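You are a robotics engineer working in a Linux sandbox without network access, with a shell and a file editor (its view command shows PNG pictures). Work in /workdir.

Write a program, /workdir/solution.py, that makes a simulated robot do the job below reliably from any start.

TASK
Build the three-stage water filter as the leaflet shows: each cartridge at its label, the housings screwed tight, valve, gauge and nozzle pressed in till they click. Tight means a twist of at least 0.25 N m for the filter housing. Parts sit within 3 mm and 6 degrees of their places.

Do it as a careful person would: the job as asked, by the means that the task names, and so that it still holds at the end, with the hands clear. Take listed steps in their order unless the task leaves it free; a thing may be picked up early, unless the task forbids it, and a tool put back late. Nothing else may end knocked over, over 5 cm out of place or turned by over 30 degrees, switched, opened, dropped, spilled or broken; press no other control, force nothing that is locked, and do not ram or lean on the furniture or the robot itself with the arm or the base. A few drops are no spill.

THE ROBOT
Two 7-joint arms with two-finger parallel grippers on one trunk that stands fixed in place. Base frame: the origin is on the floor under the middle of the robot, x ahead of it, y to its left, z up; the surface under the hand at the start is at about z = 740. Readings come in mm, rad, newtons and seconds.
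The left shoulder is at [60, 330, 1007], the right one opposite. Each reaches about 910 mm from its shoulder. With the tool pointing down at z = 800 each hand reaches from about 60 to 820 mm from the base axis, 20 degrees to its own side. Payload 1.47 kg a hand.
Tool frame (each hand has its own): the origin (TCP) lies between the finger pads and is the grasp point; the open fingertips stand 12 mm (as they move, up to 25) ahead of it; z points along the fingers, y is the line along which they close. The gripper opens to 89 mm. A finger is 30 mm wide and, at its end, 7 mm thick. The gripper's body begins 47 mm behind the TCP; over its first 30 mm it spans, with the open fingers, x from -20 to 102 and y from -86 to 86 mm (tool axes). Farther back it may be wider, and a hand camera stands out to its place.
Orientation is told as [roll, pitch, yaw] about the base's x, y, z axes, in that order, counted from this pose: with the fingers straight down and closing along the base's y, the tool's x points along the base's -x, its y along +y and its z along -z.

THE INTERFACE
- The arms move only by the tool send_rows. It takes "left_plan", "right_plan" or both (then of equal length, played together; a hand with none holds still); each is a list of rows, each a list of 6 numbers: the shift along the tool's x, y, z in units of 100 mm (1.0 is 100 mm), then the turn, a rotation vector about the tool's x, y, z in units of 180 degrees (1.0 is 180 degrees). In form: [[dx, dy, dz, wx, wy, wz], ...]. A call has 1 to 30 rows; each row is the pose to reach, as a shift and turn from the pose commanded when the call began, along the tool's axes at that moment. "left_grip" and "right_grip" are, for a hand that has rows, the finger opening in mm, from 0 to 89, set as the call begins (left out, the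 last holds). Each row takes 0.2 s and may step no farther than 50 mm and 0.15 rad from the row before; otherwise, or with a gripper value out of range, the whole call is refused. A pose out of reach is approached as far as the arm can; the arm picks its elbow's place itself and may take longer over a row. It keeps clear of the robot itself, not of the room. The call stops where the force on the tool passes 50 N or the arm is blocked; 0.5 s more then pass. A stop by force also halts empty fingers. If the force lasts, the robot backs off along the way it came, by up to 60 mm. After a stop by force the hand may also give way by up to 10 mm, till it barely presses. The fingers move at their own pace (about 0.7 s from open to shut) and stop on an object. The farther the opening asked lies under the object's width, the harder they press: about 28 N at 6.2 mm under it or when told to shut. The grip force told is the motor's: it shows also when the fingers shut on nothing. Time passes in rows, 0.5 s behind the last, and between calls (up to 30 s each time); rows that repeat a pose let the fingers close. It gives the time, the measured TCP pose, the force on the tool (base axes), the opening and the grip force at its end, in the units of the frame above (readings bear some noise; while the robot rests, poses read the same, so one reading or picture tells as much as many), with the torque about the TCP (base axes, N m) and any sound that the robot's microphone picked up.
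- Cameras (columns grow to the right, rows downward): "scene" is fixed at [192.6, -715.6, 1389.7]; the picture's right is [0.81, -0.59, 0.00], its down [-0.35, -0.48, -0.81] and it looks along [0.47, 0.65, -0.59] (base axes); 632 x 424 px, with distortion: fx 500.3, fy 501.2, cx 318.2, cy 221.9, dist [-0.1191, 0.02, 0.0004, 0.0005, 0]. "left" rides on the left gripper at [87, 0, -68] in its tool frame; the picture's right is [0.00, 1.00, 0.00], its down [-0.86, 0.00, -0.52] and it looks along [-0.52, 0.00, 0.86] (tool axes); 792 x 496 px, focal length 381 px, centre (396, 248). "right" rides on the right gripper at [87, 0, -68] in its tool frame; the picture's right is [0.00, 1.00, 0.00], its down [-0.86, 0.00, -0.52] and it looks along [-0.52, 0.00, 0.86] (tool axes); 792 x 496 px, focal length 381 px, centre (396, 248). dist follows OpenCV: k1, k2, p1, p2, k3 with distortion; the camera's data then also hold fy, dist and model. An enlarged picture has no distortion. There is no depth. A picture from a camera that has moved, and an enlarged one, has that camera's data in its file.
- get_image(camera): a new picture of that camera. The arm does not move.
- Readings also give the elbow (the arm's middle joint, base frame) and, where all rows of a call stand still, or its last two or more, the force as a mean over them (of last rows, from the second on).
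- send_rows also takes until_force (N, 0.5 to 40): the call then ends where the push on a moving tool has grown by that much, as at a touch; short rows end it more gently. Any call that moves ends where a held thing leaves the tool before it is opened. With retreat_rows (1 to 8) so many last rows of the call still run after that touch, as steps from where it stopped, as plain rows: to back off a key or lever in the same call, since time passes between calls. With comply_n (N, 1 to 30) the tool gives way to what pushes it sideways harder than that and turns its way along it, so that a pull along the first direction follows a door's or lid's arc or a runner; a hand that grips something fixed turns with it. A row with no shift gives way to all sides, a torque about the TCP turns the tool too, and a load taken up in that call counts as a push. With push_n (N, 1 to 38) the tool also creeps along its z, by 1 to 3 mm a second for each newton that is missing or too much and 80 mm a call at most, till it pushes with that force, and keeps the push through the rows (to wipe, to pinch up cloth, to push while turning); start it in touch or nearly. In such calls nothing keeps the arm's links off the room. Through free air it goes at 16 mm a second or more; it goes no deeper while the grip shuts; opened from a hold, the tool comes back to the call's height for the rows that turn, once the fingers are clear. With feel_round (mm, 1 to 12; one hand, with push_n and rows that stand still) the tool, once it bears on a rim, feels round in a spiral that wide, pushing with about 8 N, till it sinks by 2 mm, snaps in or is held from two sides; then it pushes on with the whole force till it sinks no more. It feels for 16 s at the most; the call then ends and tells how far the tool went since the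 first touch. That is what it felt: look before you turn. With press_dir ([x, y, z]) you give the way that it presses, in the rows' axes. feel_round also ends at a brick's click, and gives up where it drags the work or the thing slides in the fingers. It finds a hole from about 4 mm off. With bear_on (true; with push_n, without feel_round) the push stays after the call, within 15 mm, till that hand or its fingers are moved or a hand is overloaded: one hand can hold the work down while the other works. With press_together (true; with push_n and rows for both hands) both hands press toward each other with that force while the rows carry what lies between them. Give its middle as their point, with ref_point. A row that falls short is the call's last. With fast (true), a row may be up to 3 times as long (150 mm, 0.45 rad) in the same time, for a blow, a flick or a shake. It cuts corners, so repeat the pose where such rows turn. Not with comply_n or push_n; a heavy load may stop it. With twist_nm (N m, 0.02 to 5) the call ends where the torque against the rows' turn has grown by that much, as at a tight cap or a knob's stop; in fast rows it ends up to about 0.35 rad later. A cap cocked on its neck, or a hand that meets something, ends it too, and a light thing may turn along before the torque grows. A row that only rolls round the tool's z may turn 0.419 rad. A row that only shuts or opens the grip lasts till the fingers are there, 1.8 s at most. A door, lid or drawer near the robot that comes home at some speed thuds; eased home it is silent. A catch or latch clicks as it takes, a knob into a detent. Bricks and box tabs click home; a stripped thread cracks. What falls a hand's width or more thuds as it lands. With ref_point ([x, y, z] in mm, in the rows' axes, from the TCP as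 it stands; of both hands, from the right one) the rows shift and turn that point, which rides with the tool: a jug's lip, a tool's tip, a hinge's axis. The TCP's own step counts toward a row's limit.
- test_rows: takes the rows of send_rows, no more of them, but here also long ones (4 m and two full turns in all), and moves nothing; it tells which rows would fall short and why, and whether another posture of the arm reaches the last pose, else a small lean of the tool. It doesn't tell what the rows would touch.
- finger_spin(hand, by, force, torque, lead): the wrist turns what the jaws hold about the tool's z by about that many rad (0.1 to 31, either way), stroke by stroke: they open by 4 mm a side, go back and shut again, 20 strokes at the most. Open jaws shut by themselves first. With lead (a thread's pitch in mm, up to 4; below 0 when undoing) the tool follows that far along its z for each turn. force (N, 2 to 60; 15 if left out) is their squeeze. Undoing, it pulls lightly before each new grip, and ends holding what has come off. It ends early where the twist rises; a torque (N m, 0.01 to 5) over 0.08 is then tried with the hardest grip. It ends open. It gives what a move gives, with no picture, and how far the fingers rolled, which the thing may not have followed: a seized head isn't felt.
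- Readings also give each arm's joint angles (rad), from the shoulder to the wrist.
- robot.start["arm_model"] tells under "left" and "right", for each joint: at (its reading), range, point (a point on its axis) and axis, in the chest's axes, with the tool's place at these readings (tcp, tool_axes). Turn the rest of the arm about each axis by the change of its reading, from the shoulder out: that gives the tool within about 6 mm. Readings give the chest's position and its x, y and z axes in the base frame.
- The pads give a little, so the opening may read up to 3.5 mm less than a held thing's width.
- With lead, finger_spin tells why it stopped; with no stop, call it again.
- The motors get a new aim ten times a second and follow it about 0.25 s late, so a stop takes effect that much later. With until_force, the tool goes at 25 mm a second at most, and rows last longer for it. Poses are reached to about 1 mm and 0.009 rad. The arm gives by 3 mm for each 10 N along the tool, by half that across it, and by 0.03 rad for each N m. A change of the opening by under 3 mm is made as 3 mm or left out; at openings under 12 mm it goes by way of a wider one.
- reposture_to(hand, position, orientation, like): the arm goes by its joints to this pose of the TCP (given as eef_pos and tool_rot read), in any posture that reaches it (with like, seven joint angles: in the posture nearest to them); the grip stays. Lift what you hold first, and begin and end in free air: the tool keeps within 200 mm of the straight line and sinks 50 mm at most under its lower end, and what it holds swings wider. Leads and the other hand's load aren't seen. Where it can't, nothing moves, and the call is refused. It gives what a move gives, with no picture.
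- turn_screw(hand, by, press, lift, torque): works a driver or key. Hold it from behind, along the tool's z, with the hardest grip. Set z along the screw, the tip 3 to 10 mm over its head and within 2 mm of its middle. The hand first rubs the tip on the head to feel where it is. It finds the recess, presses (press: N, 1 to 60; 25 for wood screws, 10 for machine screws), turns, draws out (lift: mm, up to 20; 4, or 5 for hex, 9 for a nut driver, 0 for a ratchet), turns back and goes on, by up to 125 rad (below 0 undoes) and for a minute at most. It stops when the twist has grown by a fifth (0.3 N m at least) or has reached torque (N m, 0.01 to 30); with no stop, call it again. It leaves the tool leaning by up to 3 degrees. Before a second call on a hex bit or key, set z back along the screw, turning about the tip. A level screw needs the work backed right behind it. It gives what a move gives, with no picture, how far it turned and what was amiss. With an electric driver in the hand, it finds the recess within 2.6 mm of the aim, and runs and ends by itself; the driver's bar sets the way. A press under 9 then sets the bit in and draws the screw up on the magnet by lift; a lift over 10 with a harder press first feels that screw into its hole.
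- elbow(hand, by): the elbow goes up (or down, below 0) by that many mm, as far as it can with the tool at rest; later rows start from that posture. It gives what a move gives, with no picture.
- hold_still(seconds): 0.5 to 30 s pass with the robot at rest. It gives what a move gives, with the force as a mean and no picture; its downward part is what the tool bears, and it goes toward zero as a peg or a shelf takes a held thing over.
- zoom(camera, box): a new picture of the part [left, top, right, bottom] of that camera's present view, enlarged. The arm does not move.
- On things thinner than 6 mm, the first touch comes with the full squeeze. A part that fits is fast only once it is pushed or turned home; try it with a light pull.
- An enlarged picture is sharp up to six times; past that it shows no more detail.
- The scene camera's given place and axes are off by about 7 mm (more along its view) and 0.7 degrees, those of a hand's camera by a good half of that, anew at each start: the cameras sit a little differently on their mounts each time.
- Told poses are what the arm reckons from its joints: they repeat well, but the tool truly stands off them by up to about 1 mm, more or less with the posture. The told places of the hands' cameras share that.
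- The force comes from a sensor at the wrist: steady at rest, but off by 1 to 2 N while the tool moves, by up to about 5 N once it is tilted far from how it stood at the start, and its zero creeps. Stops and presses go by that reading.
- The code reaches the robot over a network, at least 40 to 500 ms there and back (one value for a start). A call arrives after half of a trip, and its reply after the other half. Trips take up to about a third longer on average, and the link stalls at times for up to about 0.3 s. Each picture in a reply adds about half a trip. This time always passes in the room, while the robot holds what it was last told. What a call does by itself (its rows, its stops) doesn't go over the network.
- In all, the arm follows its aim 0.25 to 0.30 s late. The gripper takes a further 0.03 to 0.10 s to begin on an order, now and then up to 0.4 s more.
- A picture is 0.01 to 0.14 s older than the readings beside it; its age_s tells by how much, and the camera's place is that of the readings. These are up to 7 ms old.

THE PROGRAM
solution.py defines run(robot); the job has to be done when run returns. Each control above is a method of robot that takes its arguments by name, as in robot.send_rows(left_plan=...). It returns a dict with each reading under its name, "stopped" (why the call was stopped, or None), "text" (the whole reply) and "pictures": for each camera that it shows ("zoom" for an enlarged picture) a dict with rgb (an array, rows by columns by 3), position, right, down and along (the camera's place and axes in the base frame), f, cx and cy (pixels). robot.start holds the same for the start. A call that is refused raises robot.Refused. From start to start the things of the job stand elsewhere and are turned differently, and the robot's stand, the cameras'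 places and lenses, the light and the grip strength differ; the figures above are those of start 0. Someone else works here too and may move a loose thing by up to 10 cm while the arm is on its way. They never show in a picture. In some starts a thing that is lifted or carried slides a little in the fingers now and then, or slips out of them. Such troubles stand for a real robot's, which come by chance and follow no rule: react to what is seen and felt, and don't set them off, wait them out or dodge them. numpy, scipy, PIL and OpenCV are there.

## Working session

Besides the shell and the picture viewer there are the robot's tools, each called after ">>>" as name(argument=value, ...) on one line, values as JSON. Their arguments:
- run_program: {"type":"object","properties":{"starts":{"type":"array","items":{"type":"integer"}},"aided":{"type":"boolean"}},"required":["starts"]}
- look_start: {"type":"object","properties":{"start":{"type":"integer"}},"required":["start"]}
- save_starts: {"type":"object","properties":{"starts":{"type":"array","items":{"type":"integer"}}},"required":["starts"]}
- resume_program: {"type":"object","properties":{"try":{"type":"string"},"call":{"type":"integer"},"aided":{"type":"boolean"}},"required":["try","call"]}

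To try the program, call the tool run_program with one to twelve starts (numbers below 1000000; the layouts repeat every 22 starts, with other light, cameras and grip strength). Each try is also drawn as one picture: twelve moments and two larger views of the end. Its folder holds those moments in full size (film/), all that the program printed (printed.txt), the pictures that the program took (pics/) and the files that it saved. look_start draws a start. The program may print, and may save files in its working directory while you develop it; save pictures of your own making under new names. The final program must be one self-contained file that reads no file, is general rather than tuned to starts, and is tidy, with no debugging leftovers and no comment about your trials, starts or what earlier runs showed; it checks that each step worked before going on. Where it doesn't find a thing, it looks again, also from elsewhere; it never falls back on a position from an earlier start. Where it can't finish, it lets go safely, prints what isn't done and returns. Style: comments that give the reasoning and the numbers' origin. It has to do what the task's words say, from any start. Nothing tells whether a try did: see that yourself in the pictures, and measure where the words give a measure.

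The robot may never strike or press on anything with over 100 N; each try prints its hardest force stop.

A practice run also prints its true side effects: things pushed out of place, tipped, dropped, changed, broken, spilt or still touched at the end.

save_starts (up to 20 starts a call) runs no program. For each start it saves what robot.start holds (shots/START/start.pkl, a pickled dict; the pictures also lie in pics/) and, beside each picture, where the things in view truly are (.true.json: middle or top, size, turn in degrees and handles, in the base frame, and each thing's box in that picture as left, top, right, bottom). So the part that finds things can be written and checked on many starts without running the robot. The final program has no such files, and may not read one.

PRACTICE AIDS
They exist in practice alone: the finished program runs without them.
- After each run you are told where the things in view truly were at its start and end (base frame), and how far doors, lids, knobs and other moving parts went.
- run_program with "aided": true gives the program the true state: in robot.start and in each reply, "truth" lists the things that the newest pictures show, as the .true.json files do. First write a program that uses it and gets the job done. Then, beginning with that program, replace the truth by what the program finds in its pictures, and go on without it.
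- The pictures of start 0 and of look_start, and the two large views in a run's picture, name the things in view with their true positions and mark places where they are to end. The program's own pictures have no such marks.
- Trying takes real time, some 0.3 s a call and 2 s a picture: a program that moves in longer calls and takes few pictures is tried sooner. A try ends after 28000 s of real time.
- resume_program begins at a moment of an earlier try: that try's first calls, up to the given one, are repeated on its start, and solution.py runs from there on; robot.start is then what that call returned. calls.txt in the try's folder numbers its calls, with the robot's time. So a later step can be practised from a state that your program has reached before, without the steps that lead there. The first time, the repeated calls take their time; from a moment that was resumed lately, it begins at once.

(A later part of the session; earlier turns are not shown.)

```bash
cd /workdir && cat src/p5_arm.py src/p6_plan.py
```

```text
# ---------------------------------------------------------------------------
# Moving.
# ---------------------------------------------------------------------------

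GIVE = (0.3, 0.8)  # mm by which the arm yields to each newton, from stiff postures to soft ones
STRIDE = np.array([1, 1, 1, 1, 0.7, 0.7, 0.4])  # stages of a swing for each radian that a joint goes


class Trouble(Exception):
    """A step went otherwise than planned; maybe a thing was lost. The job looks again and tries anew."""

    def __init__(self, reason, lost=None):
        super().__init__(reason)
        self.lost = lost


class Refusal(Trouble):
    """A move was not begun, as there is no way for it."""


class Shortfall(Trouble):
    """The goal of a move lay out of the arm's reach."""


class Overload(Trouble):
    """The robot has stopped at its limit of 50 N."""


def raised(where, height):
    return shift(z=height) @ where


def apart(a, b):
    return np.linalg.norm(a[:3, 3] - b[:3, 3])


def twisted(a, b):
    return np.linalg.norm(rotation_vector(inverse(a) @ b))


def partway(a, b, share):
    way = inverse(a) @ b
    return a @ shift(*share * way[:3, 3]) @ turn(*share * rotation_vector(way))


def told_angles(tool):
    """The roll, pitch and yaw of a tool pose. With the fingers level they are not unique, but any will do."""
    with warnings.catch_warnings():
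        warnings.simplefilter("ignore")
        return Rotation.from_matrix(tool[:3, :3] @ TOOL_DOWN).as_euler("xyz").tolist()


class Arm:
    """One arm, with its latest readings and what it holds."""

    def __init__(self, robot, name):
        self.robot, self.name = robot, name
        start = robot.start
        chest = pose(Rotation.from_matrix(np.transpose(start["chest axes"])).as_matrix(), start["chest position"])
        self.chain = Chain(start["arm_model"][name], chest)
        self.side = 1 if name == "left" else -1
        self.mounting = np.eye(4)          # how the camera truly sits, against how it is told to
        self.load, self.held = None, None  # the thing in the fingers, and its pose in the tool frame
        self.clicks = 0
        self.read(start)
        self.aim = self.pose               # the commanded pose, from which rows are counted

    def read(self, reply):
        def reading(name):
            return np.array(reply[f"{self.name}_{name}"], float)

        self.pose = pose(Rotation.from_euler("xyz", reading("tool_rot")).as_matrix() @ TOOL_DOWN, reading("eef_pos"))
        self.joints, self.force = reading("joint angles"), reading("wrist_force")
        self.opening = float(reading("grip_width"))
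        if self.load:
            self.load.pose = self.pose @ self.held

    def call(self, control, aim, **arguments):
        """Calls a control that should leave the tool commanded to `aim`. Says why it stopped, if it did."""
        try:
            reply = getattr(self.robot, control)(**arguments)
        except self.robot.Refused as refusal:
            raise Refusal(f"a move was refused ({refusal})") from None
        self.read(reply)
        self.clicks += bool(re.search("heard.*(snap|click)", reply["text"]))
        stopped = reply["stopped"] or ""
        short = aim is not None and "out of reach" in reply["text"] and apart(self.pose, aim) > 2
        if aim is not None and "on the row's line" in stopped and apart(self.aim, aim) > 0.1:
            way = (aim - self.aim)[:3, 3]
            aim = partway(self.aim, aim, (self.pose - self.aim)[:3, 3] @ way / (way @ way))
        elif aim is None or stopped or short:
            aim = self.pose
        self.aim = aim
        if self.load and ("left the tool" in stopped or self.opening < 2):
            thing, self.load = self.load, None
            raise Trouble(f"the {thing.kind.name} left the fingers", thing)
        if "passed its limit" in stopped:
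            raise Overload(f"the {self.name} hand has met something")
        if "blocked" in stopped:
            raise Trouble(f"the {self.name} arm is blocked")
        if short:
            raise Shortfall(f"the {self.name} arm falls short of its goal")
        return stopped

    def follow(self, poses, grip=None, **options):
        """Goes through some poses, one row each."""
        steps = [inverse(self.aim) @ p for p in poses]
        options[self.name + "_plan"] = [[*(s[:3, 3] / 100).tolist(), *(rotation_vector(s) / math.pi).tolist()] for s in steps]
        if grip is not None:
            options[self.name + "_grip"] = float(grip)
        return self.call("send_rows", None if "push_n" in options else poses[-1], **options)

    def line(self, target, step=25.0, **options):
        """Goes straight to a pose, by `step` mm a row (a row takes 0.2 s)."""
        start, stopped = self.aim, ""
        count = math.ceil(max(apart(start, target) / step, twisted(start, target) / 0.12) - 0.02)
        for first in range(0, count, 30):
            stopped = stopped or self.follow([partway(start, target, (i + 1) / count)
                                              for i in range(first, min(first + 30, count))], **options)
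        return stopped

    def ascend(self, height, step=25.0):
        """Goes straight up, or as far up as the arm reaches."""
        with contextlib.suppress(Shortfall):
            self.line(raised(self.aim, height), step)

    def settle(self, target):
        """Goes to a pose in free air. Friction in the joints leaves up to 0.8 mm; more is taken up."""
        self.line(target, 10)
        if apart(self.pose, target) > 0.9:
            self.aim = partway(self.aim, self.pose, 0.7)
            self.line(target)

    def touch(self, target, force, step=1.2):
        """Goes straight toward a pose till it is held up, and says whether it was. A stop comes
        0.25 s late, in which rows of 1.2 mm add 5 N. As the force reads off while the arm moves,
        a stop counts only if it comes twice at the same place."""
        for again in range(6):
            before = self.pose
            if not self.line(target, step, until_force=force):
                return again > 0 and apart(self.pose, before) < 0.8
            if again and apart(self.pose, before) < 0.8:
                break
        return True

    def press(self, most, depth):
        """Presses straight down, 4 N more at a time, till there is a click, the force is `most` or
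        the tool has sunk by `depth`; then eases off. Under load the arm gives sideways too, which
        would cock a part in its hole. So each step aims off by the give that the readings show."""
        straight, idle, clicks, push = self.pose, self.force[2], self.clicks, 0
        for _ in range(25):
            if self.clicks > clicks or push > most - 1 or straight[2, 3] - self.pose[2, 3] > depth:
                break
            more = min(4, most - push)
            ahead = 1 + more / max(push, 6)
            give, tip = (self.pose - self.aim)[:3, 3], rotation_vector(self.pose @ inverse(self.aim))
            aim = pose((turn(*-ahead * tip[:2]) @ straight)[:3, :3], straight[:3, 3] - ahead * give)
            aim[2, 3] = self.aim[2, 3] - more * np.clip(give[2] / max(push, 1), *GIVE)
            try:
                self.follow([aim])
            except Overload:  # when a catch lets go, the loaded arm springs ahead
                break
            push = self.force[2] - idle
        self.line(raised(straight, self.pose[2, 3] - straight[2, 3]))

    def grip(self, opening):
        self.follow([self.aim], np.clip(opening, 0, WIDEST))

    def swing(self, joints):
        """Goes by the joints to a posture, in stages so short that the arm keeps to the planned way."""
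        for stage in np.linspace(self.joints, joints, 2 + int(np.abs((joints - self.joints) * STRIDE).max()))[1:]:
            tool = self.chain.forward(stage)[0][0]
            try:
                self.call("reposture_to", tool, hand=self.name, position=tool[:3, 3].tolist(), like=stage.tolist(),
                          orientation=told_angles(tool))
            except Refusal:  # it wants more room than was planned; rows can trace the same way
                for step in self.chain.forward(np.linspace(self.joints, stage, 6)[1:])[0]:
                    self.line(step)

    def picture(self):
        return View(self.robot.get_image(camera=self.name)["pictures"][self.name], self)


# ---------------------------------------------------------------------------
# Planning: where the arms have room, how a thing can be gripped, and the ways
# between two postures.
# ---------------------------------------------------------------------------

AMPLE = 20.0       # the room kept on the way; more is not measured
OVER_TABLE = 1.5   # left under the fingertips; the tool stands off its reading by up to 1 mm
FOREARM, UPPER_ARM = 62.0, 88.0  # radii; the upper arm's takes in its crook and the bulge of its joints
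HOVER = 70.0       # from this far above its grip the hand's camera sees a thing whole
CRUISE = TABLE + 105  # no loose thing reaches up to here, wherever it may have been moved
UPRIGHT_REACH = 715.0  # how far from the shoulder, on the level, a hand gets with its fingers straight down
CHEAP, DEAREST = 3.2, 9.0  # a move that costs more than the first strains the arm or passes close by things
REGRIP = 0.6       # what one more grip costs, as it is one more chance to lose a part
LEANS = [rad(sign * angle) for angle in (15, 30, 40, 50, 60, 75, 90) for sign in (1, -1)] + [0.0]
ROUND = [turn(z=rad(angle)) for angle in range(0, 360, 15)]

Grip = collections.namedtuple("Grip", "cost tool held width swing", defaults=[0])
Stance = collections.namedtuple("Stance", "cost arm tool joints opening back")
Move = collections.namedtuple("Move", "cost thing grip pick put")


@functools.lru_cache(None)
def probe(opening):
    """Points on the hand, and how far each has to stay from things: more where they are sparse."""
    parts = [(solid, 4, 1.5) if isinstance(solid, Block) else (solid, 8, 3.5) for solid in fingers(opening)]
    parts += [(solid, 12, 7.0) for solid in PALM]
    skins = [solid.skin(step) for solid, step, _ in parts]
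    return np.vstack(skins), np.concatenate([[need] * len(skin) for skin, (_, _, need) in zip(skins, parts)])


def body(arm, tools, joints, opening, load=None):
    """Points on the hand, its load and the arm in some postures, and the room that each needs."""
    points, needs = probe(round(opening))
    if load is not None:
        points, needs = np.vstack([points, load]), np.concatenate([needs, np.ones(len(load))])
    tools = np.reshape(tools, (-1, 4, 4))
    hand = points @ tools[:, :3, :3].transpose(0, 2, 1) + tools[:, None, :3, 3]
    _, links, _ = arm.chain.forward(joints)
    upper_arm = np.linspace(links[:, 1], links[:, 3], 11, axis=1)[:, 5:]  # its first half is not over the table
    forearm = np.linspace(links[:, 3], links[:, 4], 9, axis=1)
    return np.hstack([hand, upper_arm, forearm]), np.concatenate([needs, [UPPER_ARM] * 6, [FOREARM] * 9])


def between(local, grow=0.0):
    """Of points in the frame of the pads' centre, those that lie between the pads."""
    x, _, z = local.T
    return local[(np.abs(x) < PAD + grow) & (z < PAD + grow) & (z > PAD - 44)]


def lowered(pads, skin, height):
    """Centres the pads on what lies between them, their lowest corner no lower than `height`.
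    Returns their pose and the points of the skin in its frame."""
    for _ in range(2):
        across = between(apply(inverse(pads), skin))[:, 1]
        across = across if len(across) else np.zeros(1)
        pads = pads @ shift(y=(across.min() + across.max()) / 2)
        corner = pads[2, 3] - np.abs(pads[2, :3]) @ (PAD, np.ptp(across) / 2 + 11, PAD)
        pads = raised(pads, max(0, height - corner))
    return pads, apply(inverse(pads), skin)


def grip_at(cost, pads, width, where):
    tool = pads @ shift(z=PAD - fingertip(width))
    return Grip(cost, tool, inverse(tool) @ where, width)


def rod_grips(thing):
    """The ways to grip a part across its axis, so that it can be fitted."""
    kind = thing.kind
    upright = abs(thing.pose[2, 2]) > 0.85
    ends = [thing.pose]
    if kind.reversible and not upright:
        ends.append(thing.pose @ shift(z=2 * kind.middle[2]) @ turn(x=math.pi))
    for where in ends:
        skin = apply(where, kind.skin)
        level = math.atan2(where[2, 1], where[2, 0])
        spins = ([(0, spin) for spin in ROUND] if upright else
                 [(0.6 * abs(roll), turn(z=level + half + rad(12 * roll))) for half in (0, math.pi) for roll in (0, 1, -1)])
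        for (penalty, spin), lean, (rank, height) in itertools.product(spins, LEANS, enumerate(kind.holds)):
            wanted = where @ shift(z=height) @ spin @ pose(TOOL_DOWN) @ turn(y=lean)
            if wanted[2, 2] > 0.05:
                continue
            pads, local = lowered(wanted, skin, TABLE + OVER_TABLE)
            if np.abs((inverse(pads) @ wanted)[::2, 3]).max() < PAD - 3:
                grip = grip_at(0.3 * rank + penalty, pads, min(np.ptp(between(local)[:, 1]), WIDEST), where)
                # The camera should see the part's lower end from the side, to aim it at its place.
                sight = np.linalg.norm(np.cross(unit(grip.held[:3, 3] - CAMERA[:3, 3]), grip.held[:3, 2]))
                yield grip._replace(cost=grip.cost + ramp(sight, 0.5, 0.2))


def level_grips(thing):
    """Pads that close about level on a thing: in every direction and lean, at every place."""
    skin = apply(thing.pose, thing.kind.fine)
    top, middle = skin[:, 2].max(), thing.middle
    heights = [TABLE + OVER_TABLE] if top < TABLE + 21 else [top - 10, min(top - 18, middle[2] - 8) if top < TABLE + 60 else top - 25]
    for yaw, lean, roll in itertools.product(ROUND, (0, 15, -15, 30, -30, 45, -45, -60), (0, 8, -8)):
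        attitude = yaw @ pose(TOOL_DOWN) @ turn(y=-rad(lean)) @ turn(x=rad(roll))
        aside = (skin - middle) @ yaw[:3, 0]
        for place, height in itertools.product(spread(aside.min() - 10, aside.max() + 10, 3 + thing.kind.radius / 15), heights):
            near = skin[np.abs(aside - place) < 26]
            pads = shift(*(middle + place * yaw[:3, 0])[:2], height + PAD) @ attitude
            yield (0.03 * abs(roll) + 0.02 * abs(place), *lowered(pads, near, height))


def swung(thing, angle):
    """A thing's pose after a turn about the vertical through the middle of its axis."""
    hub = apply(thing.pose, (0, 0, thing.kind.middle[2]))
    return shift(*hub) @ turn(z=angle) @ shift(*-hub) @ thing.pose


def loose_grips(thing):
    """Any firm grip, to get a thing out of a corner. It is firm if both pads bear with their faces,
    not their edges, at places that lie opposite within the angle of friction; and it is sure if
    that stays so when the pads are some millimetres off. Pads that close aslant on the middle of
    a slim lying part will do as well, as they swing it into their own direction."""
    slim = thing.kind in (TUBE, VALVE, NOZZLE) and abs(thing.pose[2, 2]) < 0.3
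    hub = apply(thing.pose, (0, 0, thing.kind.middle[2]))
    for cost, pads, local in level_grips(thing):
        touched = between(local, -3)
        least, width, outer, most = (np.ptp(between(local, grow)[:, 1]) if len(between(local, grow)) else 0 for grow in (-5, -3, 1.5, 3))
        if not width or not 7 < outer < WIDEST - 12:
            continue
        a, b = (touched[side * touched[:, 1] > (side * touched[:, 1]).max() - 0.7][:, ::2] for side in (-1, 1))
        offset = np.maximum(0, np.maximum(a.min(0) - b.max(0), b.min(0) - a.max(0)))
        swing = wrap(2 * (math.atan2(*pads[1::-1, 1]) + math.pi / 2 - math.atan2(*thing.pose[1::-1, 2]))) / 2
        if outer < width + 1.5 and np.linalg.norm(offset) < 0.2 * width:
            yield grip_at(cost + 0.5 + ramp(width, 50, 75) + 2 * ramp(most - least, 1, 8), pads, width, thing.pose)
        elif slim and abs(swing) < rad(62) and np.linalg.norm((hub - pads[:3, 3])[:2]) < 12:
            x, y, z = apply(inverse(pads), hub)
            grip = grip_at(cost + 0.6 + abs(swing) + 4 * abs(pads[2, 1]) + 2 * ramp(max(abs(x), z), PAD - 4, PAD + 1),
                           pads, 19, shift(*-y * pads[:2, 1]) @ swung(thing, swing))
            yield grip._replace(width=outer, swing=swing)


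def ring_attitude(side, half=0.0, lean=0):
    """The tool's attitude for closing along one of a ring's radii."""
    return turn(z=math.atan2(side[1], side[0]) + math.pi / 2 + half) @ pose(TOOL_DOWN) @ turn(y=rad(lean))


def ring_tool(tip, side, attitude, opening):
    """The tool with the end of its outer pad at `tip`, and its lowest corner at that height.
    A leaning finger meets the ring only with the part of its end that is near that corner."""
    slope = attitude[2, 0]
    corner = -math.copysign(PAD, slope)
    bearing = corner * (1 - min(1, 3 / max(abs(slope) * 2 * PAD, 1e-6)))
    tool = shift(*tip - opening / 2 * side) @ attitude @ shift(-bearing, 0, -fingertip(opening))
    return raised(tool, (bearing - corner) * slope)


def ring_grips(thing, sides, floor):
    """Grips on a ring's wall, which leave it round. The fingertips stand 3 mm over its underside,
    or over the `floor` inside it; they feel their way from there."""
    for (cost, side), half, lean in itertools.product(sides, (0, math.pi), (0, 8, -8, 16, -16, 24, -24)):
        centre = thing.pose[:3, 3].copy()
        centre[2] = 3 + max(centre[2] - RING_RADIUS * side @ thing.pose[:3, 2], floor)
        tool = ring_tool(centre + (RING_RADIUS * abs(thing.pose[2, 2]) + 5.6) * side, side, ring_attitude(side, half, lean), 20)
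        level = shift(*thing.pose[:2, 3], centre[2] - 3)
        yield Grip(cost + abs(lean) / 8, tool, inverse(tool) @ level, 6)


class Room:
    """The things on the table as obstacles, and what the arms can do among them."""

    def __init__(self, arms, things, cruise=CRUISE):
        self.arms, self.things, self.cruise = arms, things, cruise

    def gaps(self, points, needs, without):
        """For each posture, by how much it keeps off the things, and how low it reaches."""
        gaps = np.full(points.shape[:2], AMPLE)
        needs = np.broadcast_to(needs, gaps.shape)
        under = points[..., 2] - needs
        for thing in self.things:
            if thing is not without:
                near = under < thing.skin[:, 2].max() + AMPLE
                near[near] = np.linalg.norm(points[near] - thing.middle, axis=1) < thing.kind.radius + needs[near] + AMPLE
                if near.any():
                    gaps[near] = np.minimum(gaps[near], thing.distance(points[near]) - needs[near])
        return gaps.min(1), under.min(1)

    @staticmethod
    def reachable(arm, tools, rise, spare=0.0):
        """For the tool poses that an arm reaches, also `rise` higher and `spare` farther out: the strain,
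        index and posture."""
        tools = np.reshape(tools, (-1, 4, 4))
        joints, good = arm.chain.solve(tools)
        strain = np.zeros(len(tools))
        if good.any():
            beyond = raised(tools[good], rise)
            beyond[:, :2, 3] += spare * unit(beyond[:, :2, 3] - arm.chain.shoulder[:2])
            higher, fine = arm.chain.solve(beyond, joints[good])
            ease = np.minimum(arm.chain.ease(joints[good]), arm.chain.ease(higher))
            down = -tools[good, 2, 2]
            strain[good] = (ramp(ease, 0.2, LEAST_EASE) + 0.15 * np.abs(joints[good, 4]) + 0.1 * np.abs(joints[good, 2])
                            + 0.5 * ramp(np.abs(joints[good, 6]), 2.6, 3) + 0.4 * (1 - down) + ramp(down, 0.5, 0))
            good[good] = fine
        return [(strain[i], i, joints[i]) for i in np.flatnonzero(good)]

    def stance(self, cost, arm, tool, joints, thing, where, width):
        """An arm with its fingers open round a thing in some pose, if they have room for that and a way
        out: straight up, or first back along the fingers, which also lets a low hand's camera see it.
        What the arm holds already does fit its hand, whatever the models say."""
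        own = Thing(thing.kind, where)
        for play, penalty in ((14, 0), (7, 0.6)):
            opening = min(width + play, WIDEST)
            points, needs = body(arm, tool, joints, opening)
            (gap,), (lowest,) = self.gaps(points, needs, thing)
            for back in ((0, 45) if tool[2, 2] < -0.45 else (45, 0)) if gap > 0 and lowest > TABLE - 1 else ():
                way = [-back * share * tool[:3, 2] for share in (0, 0.33, 0.67, 1) if back or not share]
                moved = points + np.array(way + [way[-1] + height * UP for height in (12, 24, 36, 48)])[:, None]
                close = (own.distance(moved) - needs).min(1)
                loose = thing.kind is RING or close.min() > (min(0, close[0] - 1) if thing is arm.load else 0)
                # Farther up only the leaflet can be in the way, as it overhangs.
                higher = moved[-1] + np.arange(24, 220, 24)[:, None, None] * UP
                if loose and all(self.gaps(some, needs, thing)[0].min() > least for some, least in ((moved, 0), (higher, 4))):
                    return Stance(cost + penalty + 0.8 * ramp(gap, 6, 0), arm, tool, joints, opening, back)
        return None

    def put(self, arm, thing, grip, goals, rise):
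        """The easiest stance for setting a thing down in one of some poses, each with its cost."""
        tools = [where @ inverse(grip.held) for _, where in goals]
        best = None
        for cost, i, joints in sorted(((strain + goals[i][0], i, joints) for strain, i, joints in self.reachable(arm, tools, rise)),
                                      key=lambda entry: entry[0]):
            if best and best.cost <= cost:
                break
            stance = self.stance(cost, arm, tools[i], joints, thing, goals[i][1], grip.width)
            if stance and (not best or stance.cost < best.cost):
                best = stance
        return best

    def free(self, thing, poses):
        """Whether a thing can pass through some poses and at most graze the others."""
        return self.gaps(np.array([apply(where, thing.kind.skin) for where in poses]), 0, thing)[0].min() > -2.5

    def picks(self, grips, spare=0.0):
        """The grips that an arm reaches: their cost so far, the arm, grip and posture, the cheapest first."""
        grips = list(grips)
        return sorted(((grips[i].cost + strain, arm, grips[i], joints) for arm in self.arms if grips
                       for strain, i, joints in self.reachable(arm, [grip.tool for grip in grips], HOVER, spare)),
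                      key=lambda entry: entry[0])

    def pick(self, thing, cost, arm, grip, joints):
        stance = self.stance(cost, arm, grip.tool, joints, thing, thing.pose, grip.width)
        if stance and (not grip.swing or self.free(thing, [swung(thing, share * grip.swing) for share in (0.33, 0.67, 1)])):
            return stance
        return None

    def first_pick(self, thing, picks):
        return next(filter(None, (self.pick(thing, *pick) for pick in picks)), None)

    def move(self, thing, picks, goals, rise=HOVER, limit=DEAREST):
        """The cheapest way to take a thing to one of some poses, if there is one under `limit`."""
        best, puts = None, {}
        for cost, arm, grip, joints in picks:
            if cost + 0.1 > limit:
                break
            pick = self.pick(thing, cost, arm, grip, joints)
            if pick and pick.cost < limit:
                # Grips that hold the thing's axis alike fare alike at the goal.
                key = arm, *np.round(grip.held[:3, 2], 2), *np.round(grip.held[:3, 3])
                if key not in puts:
                    puts[key] = self.put(arm, thing, grip, goals, rise)
                if puts[key] and pick.cost + puts[key].cost < limit:
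                    limit = pick.cost + puts[key].cost
                    best = Move(limit, thing, grip, pick, puts[key])
        return best

    def without(self, thing, *added):
        return Room(self.arms, [other for other in self.things if other is not thing] + list(added))

    def clearance(self, arm, tools, joints):
        """For an arm as it is now, with its load, in some postures: the room round it, and its
        height over the cruising level."""
        load = apply(arm.held, arm.load.kind.skin) if arm.load else None
        gaps, lowest = self.gaps(*body(arm, tools, joints, arm.opening, load), arm.load)
        return np.array([gaps, np.minimum(lowest - self.cruise, AMPLE)])

    def clear_above(self, arm, tool, joints):
        """The lowest pose straight above this one that has ample room, or else has most, and its posture."""
        tools = np.array([raised(tool, height) for height in range(0, 241, 15)])
        postures, good = arm.chain.solve(tools, joints)
        room = self.clearance(arm, tools, postures)
        good &= room[0] > min(room[0, 0], 0) - 3
        good[0] = True
        worth = (1, 0.1) @ np.minimum(room, AMPLE - 1)
        best = np.where(np.logical_and.accumulate(good), worth, -np.inf).argmax()
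        return tools[best], postures[best]

    def straight(self, arm, tool, joints):
        """Whether a pose is so near, and the way there so free, that the tool can go straight."""
        if np.abs(joints - arm.joints).max() > 0.5 or apart(arm.pose, tool) > 120:
            return False
        postures = np.linspace(arm.joints, joints, 8)
        gaps = self.clearance(arm, [partway(arm.pose, tool, share) for share in np.linspace(0, 1, 8)], postures)[0]
        return gaps.min() > min(gaps[0], gaps[-1], 6) - 1

    def route(self, arm, goal):
        """Postures that lead from the arm's own to `goal`, with room all along the straight lines
        between their joint angles: the shortest way over some stops that lie higher or nearer."""
        ends = np.array([arm.joints, goal])
        seeds = np.repeat([*ends, ends.mean(0)], 10, 0)
        tools = arm.chain.forward(seeds)[0]
        inward = unit((arm.chain.shoulder - tools[:, :3, 3]) * (1, 1, 0))
        for tool, way, (up, back) in zip(tools, inward, itertools.cycle(itertools.product((25, 60, 120, 220, 330), (0, 140)))):
            tool[:3, 3] += up * UP + back * way
        stops, good = arm.chain.solve(tools, seeds)
        stops = np.vstack([ends, stops[good], arm.chain.solve(parking(arm))[0]])
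        least = np.minimum(self.clearance(arm, arm.chain.forward(ends)[0], ends).min(1) - 4, (AMPLE - 5, 0))
        lengths = np.linalg.norm((stops[:, None] - stops) * (1, 1, 0.7, 1, 0.4, 0.4, 0.15), axis=2)

        def passable(a, b):
            postures = np.linspace(stops[a], stops[b], int(lengths[a, b] / 0.04) + 3)
            return all((self.clearance(arm, arm.chain.forward(some)[0], some).min(1) > least).all()
                       for some in (postures[::4], postures))

        heap, done = [(0, 0, [0])], set()
        while heap:
            _, length, path = heapq.heappop(heap)
            here = path[-1]
            if here in done or here and not passable(path[-2], here):
                continue
            if here == 1:
                return stops[path[1:]]
            done.add(here)
            for onward in set(range(len(stops))) - done:
                longer = length + lengths[here, onward] + 0.1
                heapq.heappush(heap, (longer + lengths[onward, 1], longer, path + [onward]))
        raise Refusal(f"the {arm.name} arm has no free way to its goal")


def parking(arm):
    """Beside the robot's chest: out of the other arm's way and sight, and above the leaflet."""
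    return shift(250, 480 * arm.side, 1130) @ turn(z=math.pi) @ pose(TOOL_DOWN)
```

```bash
cd /workdir && sed -n 1,450p src/p7_job.py
```

```text
# ---------------------------------------------------------------------------
# Keeping track of the things, and getting about among them.
# ---------------------------------------------------------------------------

# What there is to find. Those things come first that hide or hold others.
STANDS = [HOLDER, FITTING_BLOCK, TUBE_BLOCK]
STOCK = [LEAFLET, *STANDS, *[RING] * 3, *CARTRIDGES.values(), *[HOUSING] * 3, VALVE, GAUGE, NOZZLE, *[TUBE] * 3]
IN_REACH = (150, -1050), (1150, 1050)
OVER_LEAFLET = 1020.0  # the leaflet is the tallest thing; its top stands at 1004
SURE, DOUBTFUL = 0.2, 0.12  # things have a merit of 0.25 to 0.7 where they are, and near 0 elsewhere


def viewpoint(eye, yaw, lean):
    """The tool pose that puts its camera at `eye`. At a lean of 31 degrees that looks straight down."""
    attitude = turn(z=rad(yaw)) @ pose(TOOL_DOWN) @ turn(y=rad(lean))
    return shift(*eye) @ attitude @ shift(*-CAMERA[:3, 3])


def backed(stance):
    return stance.tool @ shift(z=-stance.back)


class Bench:
    """The table with what is known to be on it, and the two arms."""

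    def __init__(self, robot):
        self.arms = [Arm(robot, "left"), Arm(robot, "right")]
        self.things = []
        self.room = Room(self.arms, self.things, OVER_LEAFLET)
        self.manifold = self.table = None
        self.slid = {kind: np.zeros(3) for kind in STANDS}  # how far the hands have moved these

    def all_of(self, kind):
        return [thing for thing in self.things if thing.kind is kind]

    def clicks(self):
        return sum(arm.clicks for arm in self.arms)

    # --- getting about ---

    def go(self, arm, tool, joints=None):
        """Takes an arm to a pose: straight if that is near, else up, across and down."""
        (joints,), _ = arm.chain.solve(tool, joints)
        if not self.room.straight(arm, tool, joints):
            self.rise(arm)
            for stop in self.room.route(arm, self.room.clear_above(arm, tool, joints)[1]):
                arm.swing(stop)
        arm.line(tool)

    def rise(self, arm):
        arm.ascend((self.room.clear_above(arm, arm.aim, arm.joints)[0] - arm.aim)[2, 3])

    def park(self, *arms):
        for arm in arms:
            if apart(arm.pose, parking(arm)) > 20:
                self.go(arm, parking(arm))

    def use(self, arm):
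        """Only one arm at a time is over the table."""
        self.park(*(other for other in self.arms if other is not arm))

    def hover(self, stance, height=HOVER):
        arm = stance.arm
        self.use(arm)
        arm.grip(stance.opening)
        self.go(arm, raised(backed(stance), height), stance.joints)

    def withdraw(self, stance):
        """Lets go of what the hand holds, and leaves it by the planned way."""
        arm = stance.arm
        arm.load = None
        arm.grip(stance.opening)
        if stance.back:
            arm.line(arm.aim @ shift(z=-stance.back), 8)
        arm.ascend(HOVER, 10)

    # --- looking ---

    def pictures_from(self, arm, tools):
        """Pictures from those of some poses that an arm can take safely."""
        views = []
        for tool in tools:
            joints, good = arm.chain.solve(tool)
            if good[0] and (self.room.clearance(arm, tool, joints)[:, 0] > (AMPLE - 5, -5)).all():
                self.use(arm)
                try:
                    self.go(arm, tool)
                except Refusal:
                    continue
                if not arm.load and arm.opening < WIDEST - 5:
                    arm.grip(WIDEST)
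                views.append(arm.picture())
        return views

    def overview(self, aside=0.0):
        """Eight pictures from 460 mm above the table, which show each place in reach at least twice."""
        return [view for arm in self.arms for view in self.pictures_from(arm, [
            viewpoint((x - abs(aside), arm.side * y + aside, 1200), 180, 31)
            for x, y in ((480, 560), (780, 520), (780, 170), (480, 170))])]

    def look_round(self, arm, spot, distance, count):
        """Pictures of a spot, from sides that differ as much as the arm allows."""
        tools = [viewpoint(spot, yaw, lean) @ CAMERA @ shift(z=-distance) @ inverse(CAMERA)
                 for lean in (45, 0, 60, 20) for yaw in range(180, 540, 30)]
        joints, good = arm.chain.solve(tools)
        good &= (self.room.clearance(arm, tools, joints).T > (AMPLE - 5, -5)).all(1)
        tools, chosen = [tool for tool, fine in zip(tools, good) if fine], []
        while tools and len(chosen) < count:
            chosen.append(max(tools, key=lambda tool: min((apart(tool @ CAMERA, other @ CAMERA) for other in chosen), default=0)))
        return self.pictures_from(arm, sorted(chosen, key=lambda tool: wrap(yaw_of(tool))))

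    def working_arm(self):
        return max(self.arms, key=lambda arm: apart(arm.pose, parking(arm)))

    def nearest_arm(self, spot):
        return min(self.arms, key=lambda arm: np.linalg.norm(arm.chain.shoulder - spot))

    def survey(self):
        """Finds the manifold, calibrates both cameras on it, and then finds all the rest."""
        for arm in self.arms:
            arm.mounting = np.eye(4)
            arm.ascend(max(0, OVER_LEAFLET + 90 - arm.pose[2, 3]))
        views, self.room.cruise = [], OVER_LEAFLET
        for aside in (0, 70, -70):
            self.things.clear()
            views = views[-8:] + self.overview(aside)
            self.table = Plan(views, [], *IN_REACH).table()
            for kind in (MANIFOLD, LEAFLET):
                worth, thing = Plan(views, self.things, *IN_REACH).search(kind, self.table)
                self.things += [thing] if worth > DOUBTFUL else []
            if len(self.things) == 2:
                break
        else:
            raise Trouble("the manifold and the leaflet are not to be seen")
        self.manifold, leaflet = self.things
        self.manifold.fitted, self.room.cruise = True, CRUISE
        middle = apply(self.manifold.pose, (0, 0, DECK))
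        close = [view for arm in self.arms[::-1] for view in self.look_round(arm, middle + (0, 50 * arm.side, 0), 270, 4)]
        calibrate(self.arms, self.manifold, views + close)
        if merit(self.manifold, close, ()) < SURE:
            raise Trouble("the views of the manifold do not agree")
        self.things.remove(leaflet)  # it is found anew, now that the cameras are known
        self.take_stock(views, *IN_REACH)
        for aside in (70, -70):
            if self.missing():
                self.take_stock(self.overview(aside), *IN_REACH)
        return close

    def missing(self):
        return list((collections.Counter(STOCK) - collections.Counter(thing.kind for thing in self.things)).elements())

    def take_stock(self, views, low, high, fallen=False):
        """Forgets the things that new pictures show to be gone, and looks for all that are missing.
        A poor match is looked at from nearer by."""
        for thing in list(self.things):
            inside = (low < thing.middle[:2]).all() and (thing.middle[:2] < high).all()
            if inside and not thing.fitted and self.gone(thing, views):
                self.things.remove(thing)
        for kind in self.missing():
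            worth, thing = Plan(views, self.things, low, high).search(kind, self.table, fallen)
            if DOUBTFUL / 2 < worth < 1.4 * SURE:
                views = views + self.look_round(self.nearest_arm(thing.middle), thing.middle, 260, 3)
                worth, thing = Plan(views, self.things, low, high).search(kind, self.table, fallen)
            if worth > SURE:
                self.things.append(thing)

    def gone(self, thing, views, doubt=3.0):
        """Whether pictures show that a thing is not where it was. If it is there, its pose is refined."""
        others = [other for other in self.things if other is not thing]
        some = thing.skin[::len(thing.kind.skin) // 30]
        views = best_views(thing, [view for view in views if view.sees(some, others).mean() > 0.4], others) if views else []
        if not views:
            return False
        guesses = [Thing(thing.kind, thing.pose)]
        if thing.kind is NOZZLE and abs(thing.pose[2, 2]) < 0.3:  # from afar, a shadow may have passed for its thin spout
            guesses.append(Thing(NOZZLE, thing.pose @ turn(z=2 * math.atan2(*thing.pose[2, 1::-1]))))
        for guess in guesses:
            fit(guess, views, others, (doubt, doubt, 0, 0, 0, doubt / max(thing.kind.radius, 40)))
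        worth = [merit(guess, views, others) - 0.04 * i for i, guess in enumerate(guesses)]
        if max(worth) < DOUBTFUL:
            return True
        thing.pose = guesses[np.argmax(worth)].pose
        return False

    def search_near(self, spot):
        """Looks for what is missing: round a spot first, and then all over the table."""
        spot = np.array([*spot[:2], TABLE])
        self.take_stock(self.look_round(self.nearest_arm(spot), spot, 360, 4), spot[:2] - 260, spot[:2] + 260, True)
        if self.missing():
            self.take_stock(self.overview(), *IN_REACH, True)


# ---------------------------------------------------------------------------
# Handling single things.
# ---------------------------------------------------------------------------

# The way of a fingertip that cocks a ring: its distance from the peg's axis, and its height. It comes
# down beside the ring, slides up the post below it, goes in over the peg, and lets the ring down.
COCKING = [(34, 80), (34, 45), (34, 13), (25, 13.5), (24.6, 15.3), (24.3, 17), (24, 19), (23, 21), (21.5, 22),
           (19.5, 22.7), (19.5, 22.7), (22, 23.5), (25, 25), (28, 26), (31, 28)]
COCKING_OPENING = 66  # the other finger stays clear of the ring


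def at_rest(thing):
    """The pose into which a thing settles on the table, with its axis upright or level."""
    axis = thing.pose[:3, 2]
    settled = unit(axis * ((0, 0, 1) if abs(axis[2]) > 0.7 else (1, 1, 0)))
    where = shift(*thing.middle) @ turn(*np.cross(axis, settled)) @ shift(*-thing.middle) @ thing.pose
    return raised(where, TABLE - apply(where, thing.kind.fine)[:, 2].min())


class Hands(Bench):
    """Picking things up and setting them down."""

    def picks(self, thing, anyhow=False):
        """The ways to take a part so that it can be fitted, or else to take a thing anyhow."""
        if thing.kind is not RING:
            return self.room.picks(itertools.chain(rod_grips(thing) if thing.kind not in STANDS else (),
                                                   loose_grips(thing) if anyhow else ()))
        peg, side, spare = self.peg_under(thing), self.raised_side(thing), 0
        sides = [(0, spin[:3, 0]) for spin in ROUND[::2]] if side is None else [(0, side)]
        if self.needs_cocking(thing):  # best where it overhangs most, and the hand can roll
            sides = [(ramp((peg - thing.middle) @ side, 0.5, 2) + min(self.cocking_ways(thing, side, ring_attitude(side)))[0], side)
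                     for _, side in sides]
            spare = RING_RADIUS  # for that the tool goes over the ring's middle
        return self.room.picks(ring_grips(thing, sides, TABLE if peg is None else peg[2]), spare)

    def holder_of(self, ring):
        return next((holder for holder in self.all_of(HOLDER) if holder.distance(ring.middle) < 8), None)

    def riders(self, stand):
        """The parts that lie on a stand or stick in it."""
        return [thing for thing in self.things if thing is not stand
                and (self.holder_of(thing) is stand if thing.kind is RING else stand.distance(thing.skin).min() < -4)]

    def peg_under(self, ring):
        """The top of the holder's post or the manifold's boss that a ring lies on, if any."""
        pegs = [apply(holder.pose, (x, 0, PEG_TOP)) for holder in self.all_of(HOLDER) for x in POSTS]
        pegs += [apply(self.manifold.pose, (x, 0, BOSS_TOP)) for x in BOSSES]
        return next((peg for peg in pegs if np.linalg.norm(peg - ring.middle) < 22), None)

    def raised_side(self, ring):
        """The side at which a ring stands up, if it does. Round a peg it can lie flat only within 2.1 mm
        of the middle; riding on the peg, it is farther off by 0.8 mm for each degree of its tilt."""
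        peg, slope = self.peg_under(ring), -ring.pose[:3, 2] * (1, 1, 0)
        evidence = 30 * slope if peg is None else 45 * slope + (peg - ring.middle) * (1, 1, 0)
        return unit(evidence) if np.linalg.norm(evidence) > 4 else None

    def needs_cocking(self, thing):
        return thing.kind is RING and self.holder_of(thing) and self.raised_side(thing) is None

    def cocking_ways(self, ring, side, attitude):
        """The tool's ways for cocking a ring, each with its cost. Rolled outward, the pad gets under
        the ring's overhang like a ramp; upright, it lifts by friction alone."""
        foot, room = self.peg_under(ring) - PEG_TOP * UP, self.room.without(self.holder_of(ring))
        points, needs = probe(COCKING_OPENING)
        for roll in (20, 10, 0):
            hand = turn(*rad(roll) * np.cross(UP, side)) @ ring_tool(np.zeros(3), side, attitude, COCKING_OPENING)
            way = [shift(*foot + reach * side + height * UP) @ hand for reach, height in COCKING]
            cramped = room.gaps(np.array([apply(tool, points) for tool in way]), needs, ring)[0].min() < 0
            yield (20 - roll) / 15 + 3 * cramped, way

    def come_to(self, thing, plan):
        """Hovers over a thing, ready to grip it. It or a neighbour may have been moved since they were
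        last seen. One picture can mislead in the hand's shadow, so it only calls for a closer look."""
        for _ in range(3):
            move = plan()
            if not move:
                raise Trouble(f"there is no way to move the {thing.kind.name}")
            self.hover(move.pick)
            view, before = move.pick.arm.picture(), thing.pose
            for other in [other for other in self.things if not other.fitted and other.distance(thing.middle) < 150]:
                if self.gone(other, [view]) and not other.doubted:
                    other.doubted = True
                    raise Trouble(f"the {other.kind.name} seems not to be where it was")
            tool = thing.pose @ inverse(before) @ move.pick.tool
            if apart(tool, move.pick.tool) < 3 and twisted(tool, move.pick.tool) < 0.3:
                return move._replace(pick=move.pick._replace(tool=tool))
        raise Trouble(f"the {thing.kind.name} does not keep still")

    def reach_in(self, stance):
        """Goes from the hover to the grip, stopping at any touch."""
        arm = stance.arm
        arm.line(raised(backed(stance), arm.aim[2, 3] - backed(stance)[2, 3]))
        for tool in (backed(stance), stance.tool) if stance.back else (stance.tool,):
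            if arm.touch(tool, 5, 2.5) and apart(arm.pose, tool) > 2.5:
                raise Trouble("the fingers met something on their way")
        arm.settle(stance.tool)

    @staticmethod
    def close_on(arm, thing, held, least, most):
        """Shuts the fingers, which have to stop between two openings."""
        arm.grip(0)
        if not least < arm.opening < most:
            raise Trouble(f"the fingers did not close on the {thing.kind.name}", None if thing.fitted else thing)
        arm.load, arm.held = thing, held

    def grasp(self, thing, plan):
        """Takes hold of a thing as `plan` says, and returns that move."""
        move = self.come_to(thing, plan)
        arm = move.pick.arm
        if thing.kind is RING:
            for attempt in itertools.count():
                if not self.needs_cocking(thing):
                    break
                if attempt == 3:
                    raise Trouble("the seal ring does not come up")
                self.cock(thing, move.pick, 1.2 * attempt)
                move = self.come_to(thing, plan)
                arm = move.pick.arm
            self.reach_in(move.pick)
            # The ring is 4 mm high, so the fingertips have to be right down; yet they must not drag.
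            if arm.touch(raised(arm.aim, -7), 2, 0.6):
                arm.follow([raised(arm.aim, 0.5)])
            self.close_on(arm, thing, inverse(arm.pose) @ thing.pose, 2.5, 16)
        else:
            # The pads' give hides up to 3.5 mm, and a part may roll to a narrower side.
            self.reach_in(move.pick)
            self.close_on(arm, thing, move.grip.held, 5 if move.grip.swing else max(5, move.grip.width - 10), move.grip.width + 6)
        return move

    def take(self, thing, plan):
        """Picks a thing up, and returns the arm."""
        arm = self.grasp(thing, plan).pick.arm
        if arm.touch(raised(arm.aim, 30), 14, 3):
            raise Trouble(f"the {thing.kind.name} is stuck")
        return arm

    def slides(self, stand):
        """The poses to which a stand can be slid. It has to end within 5 cm of its place; 36 mm leave
        some room for the nudges that it gets when its parts are taken."""
        room = Room(self.arms, [thing for thing in self.things if thing not in self.riders(stand)])
        for spin in ROUND[::2]:
            way = [shift(*share * (36 * spin[:3, 0] - self.slid[stand.kind])) @ stand.pose for share in (0.3, 0.6, 1)]
            if room.free(stand, way):
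                yield way[-1]

    def slide(self, stand, plan):
        """Slides a block or the holder along the table: what is not lifted can't be dropped."""
        move = self.grasp(stand, plan)
        arm, before, riders = move.pick.arm, stand.middle, self.riders(stand)
        arm.touch(raised(move.put.tool, arm.aim[2, 3] + 0.5 - move.put.tool[2, 3]), 10, 3)
        way = (stand.middle - before) * (1, 1, 0)
        self.slid[stand.kind] += way
        for rider in riders:
            rider.pose = shift(*way) @ rider.pose
        self.withdraw(move.put)
        stand.pose = raised(stand.pose, before[2] - stand.middle[2])
        self.gone(stand, [arm.picture()], 5)

    def cock(self, ring, stance, further):
        """A ring lies too close round its peg for a finger to get inside. So one finger pushes its
        wall inward and upward, till that side rides on top of the peg. Where that has failed, it goes
        in `further`; at worst the holder slides that little bit."""
        arm = stance.arm
        side = unit(stance.tool[:3, 1] * (1, 1, 0))
        side *= np.sign(side @ (stance.tool[:3, 3] - ring.middle))
        ways = list(self.cocking_ways(ring, side, pose(stance.tool[:3, :3])))
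        way = next((way for _, way in sorted(ways) if arm.chain.solve(way, stance.joints)[1].all()), ways[-1][1])
        arm.grip(COCKING_OPENING)
        arm.line(way[0])
        self.reach_in(stance._replace(tool=way[2], back=0))
        arm.line(way[3], 3)
        arm.follow([shift(*-further * side) @ tool for tool in way[4:]])
        arm.line(way[0], 12)
        view = arm.picture()
        self.gone(self.holder_of(ring), [view], 4)
        ring.pose = shift(*self.peg_under(ring) - 4 * side - 1.5 * UP) @ turn(*rad(4) * np.cross(side, UP))
        fit(ring, [view], self.things, (4, 4, 1, 0.04, 0.04, 0))

    def measure_load(self, arm, view, felt=False):
        """Finds how a part really sits in the fingers. They keep it in their middle plane, but in
        that plane it may have slid or swung. These look much alike, unless the height of its end has
        just been `felt`. A ring may tip about the line along which it is held.
        Each guess is a slide, a doubt, and a handicap for how unlikely it is."""
        thing, axis = arm.load, arm.load.pose[:3, 2]
        if thing.kind is RING:
            frame = arm.pose @ shift(z=fingertip(arm.opening))
            guesses = [(0, (1.5, 1, 1, 0.08, 0.04, 0), 0), (0, (4, 1.5, 3, 0.3, 0.15, 0), 0.06)]
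        else:
            sideways = unit(np.cross(arm.pose[:3, 1], axis))
            pads = apply(arm.pose, (0, 0, fingertip(arm.opening) - PAD))
            frame = pose(np.column_stack([sideways, np.cross(axis, sideways), axis]),
                         thing.pose[:3, 3] + axis * (axis @ (pads - thing.pose[:3, 3])))
            spin = thing.kind.one_sided
            firm, loose = (0.8, 0.6, 1.2, 0.008, 0.02, 0.2 * spin), (2.5, 0.6, 2.5, 0.008, 0.1, 0.3 * spin)
            guesses = [(slide, firm, 0.03 * bool(slide)) for slide in range(-18, 7, 3)]
            guesses += [(slide, loose, 0.14) for slide in range(-15, 6, 5)]
            if felt:
                guesses = [(0, np.multiply(loose, (1, 1, 0.2, 1, 1, 1)), 0)]
        others = [other for other in self.things if other is not thing]
        usual, tried = len(support(thing, [view], others)), []
        for slide, doubt, handicap in guesses:
            guess = Thing(thing.kind, shift(*slide * axis) @ thing.pose)
            fit(guess, [view], others, doubt, frame)
            # Summed, not averaged: a guess that explains more of the part's length is the better one.
            tried.append(((support(guess, [view], others) - 0.3).sum() - handicap * usual, guess.pose))
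        thing.pose = max(tried, key=lambda entry: entry[0])[1]
        arm.held = inverse(arm.pose) @ thing.pose

    @staticmethod
    def present_grip(arm):
        """The grip by which the load is aimed. A ring counts as lying flat at the height of the
        fingertips, as it falls flat when it is let go."""
        if arm.load.kind is not RING:
            return Grip(0, arm.pose, arm.held, arm.opening + 1)
        tips = apply(arm.pose, [(x, 0, fingertip(arm.opening)) for x in (-PAD, PAD)])[:, 2].min()
        return Grip(0, arm.pose, inverse(arm.pose) @ shift(*arm.load.middle[:2], tips), 6)

    def put(self, arm, goals, rise=HOVER):
        """The stance in which an arm's load gets to one of some poses."""
        stance = self.room.put(arm, arm.load, self.present_grip(arm), goals, rise)
        if not stance:
            raise Trouble(f"the {arm.load.kind.name} is held so that it can't be set down")
        return stance

    def table_poses(self, thing):
        """Groups of poses in which a thing could rest on the free table, with room all round for a
        hand. Its present attitude comes first, and the places that both arms reach best."""
        spots = np.array([(x, y, TABLE + 10.0) for x in range(340, 700, 20) for y in range(-400, 401, 20)
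                          if cv2.pointPolygonTest(self.table, (x, y), True) > 60])
        room = np.min([other.distance(spots) for other in self.things if other is not thing], 0)
        costs, chosen = 3 * ramp(room, 130, 50) + np.hypot(spots[:, 0] - 460, spots[:, 1] / 1.5) / 150, []
        for i in np.argsort(costs):
            if room[i] > 55 and all(np.linalg.norm(spots[i] - spot) > 110 for spot in chosen):
                chosen.append(spots[i])
        rests = [rest for rest, _ in thing.kind.rests if rest[2, 2] > -0.5 and apply(rest, thing.kind.fine)[:, 2].min() < 1]
        if thing.kind is RING:
            rests = [shift(z=3)]
        elif abs(thing.pose[2, 2]) < 0.25:
            rests.insert(0, shift(*-thing.middle[:2], -apply(thing.pose, thing.kind.fine)[:, 2].min()) @ thing.pose)
        for rest, spot in itertools.product(rests, chosen[:3]):
            yield [shift(*spot[:2], TABLE) @ spin @ rest for spin in ROUND[::2]]

    def set_down(self, arm, goals):
        """Sets the load down gently on the table, and sees where it has come to rest."""
        thing, stance = arm.load, self.put(arm, goals)
        self.go(arm, raised(stance.tool, 40), stance.joints)
        arm.touch(raised(arm.aim, TABLE - 8 - thing.skin[:, 2].min()), 3)
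        arm.follow([raised(arm.aim, 0.5)])
        thing.pose = arm.pose @ self.present_grip(arm).held
        self.withdraw(stance)
        thing.pose = at_rest(thing)
        if self.gone(thing, [arm.picture()], 6):
            raise Trouble(f"the {thing.kind.name} has rolled away", thing)

    def from_above(self, thing, tips, width, turning=0.0):
        """The easiest stance of a hand along a standing part's axis, with the fingertips `tips` mm over
```

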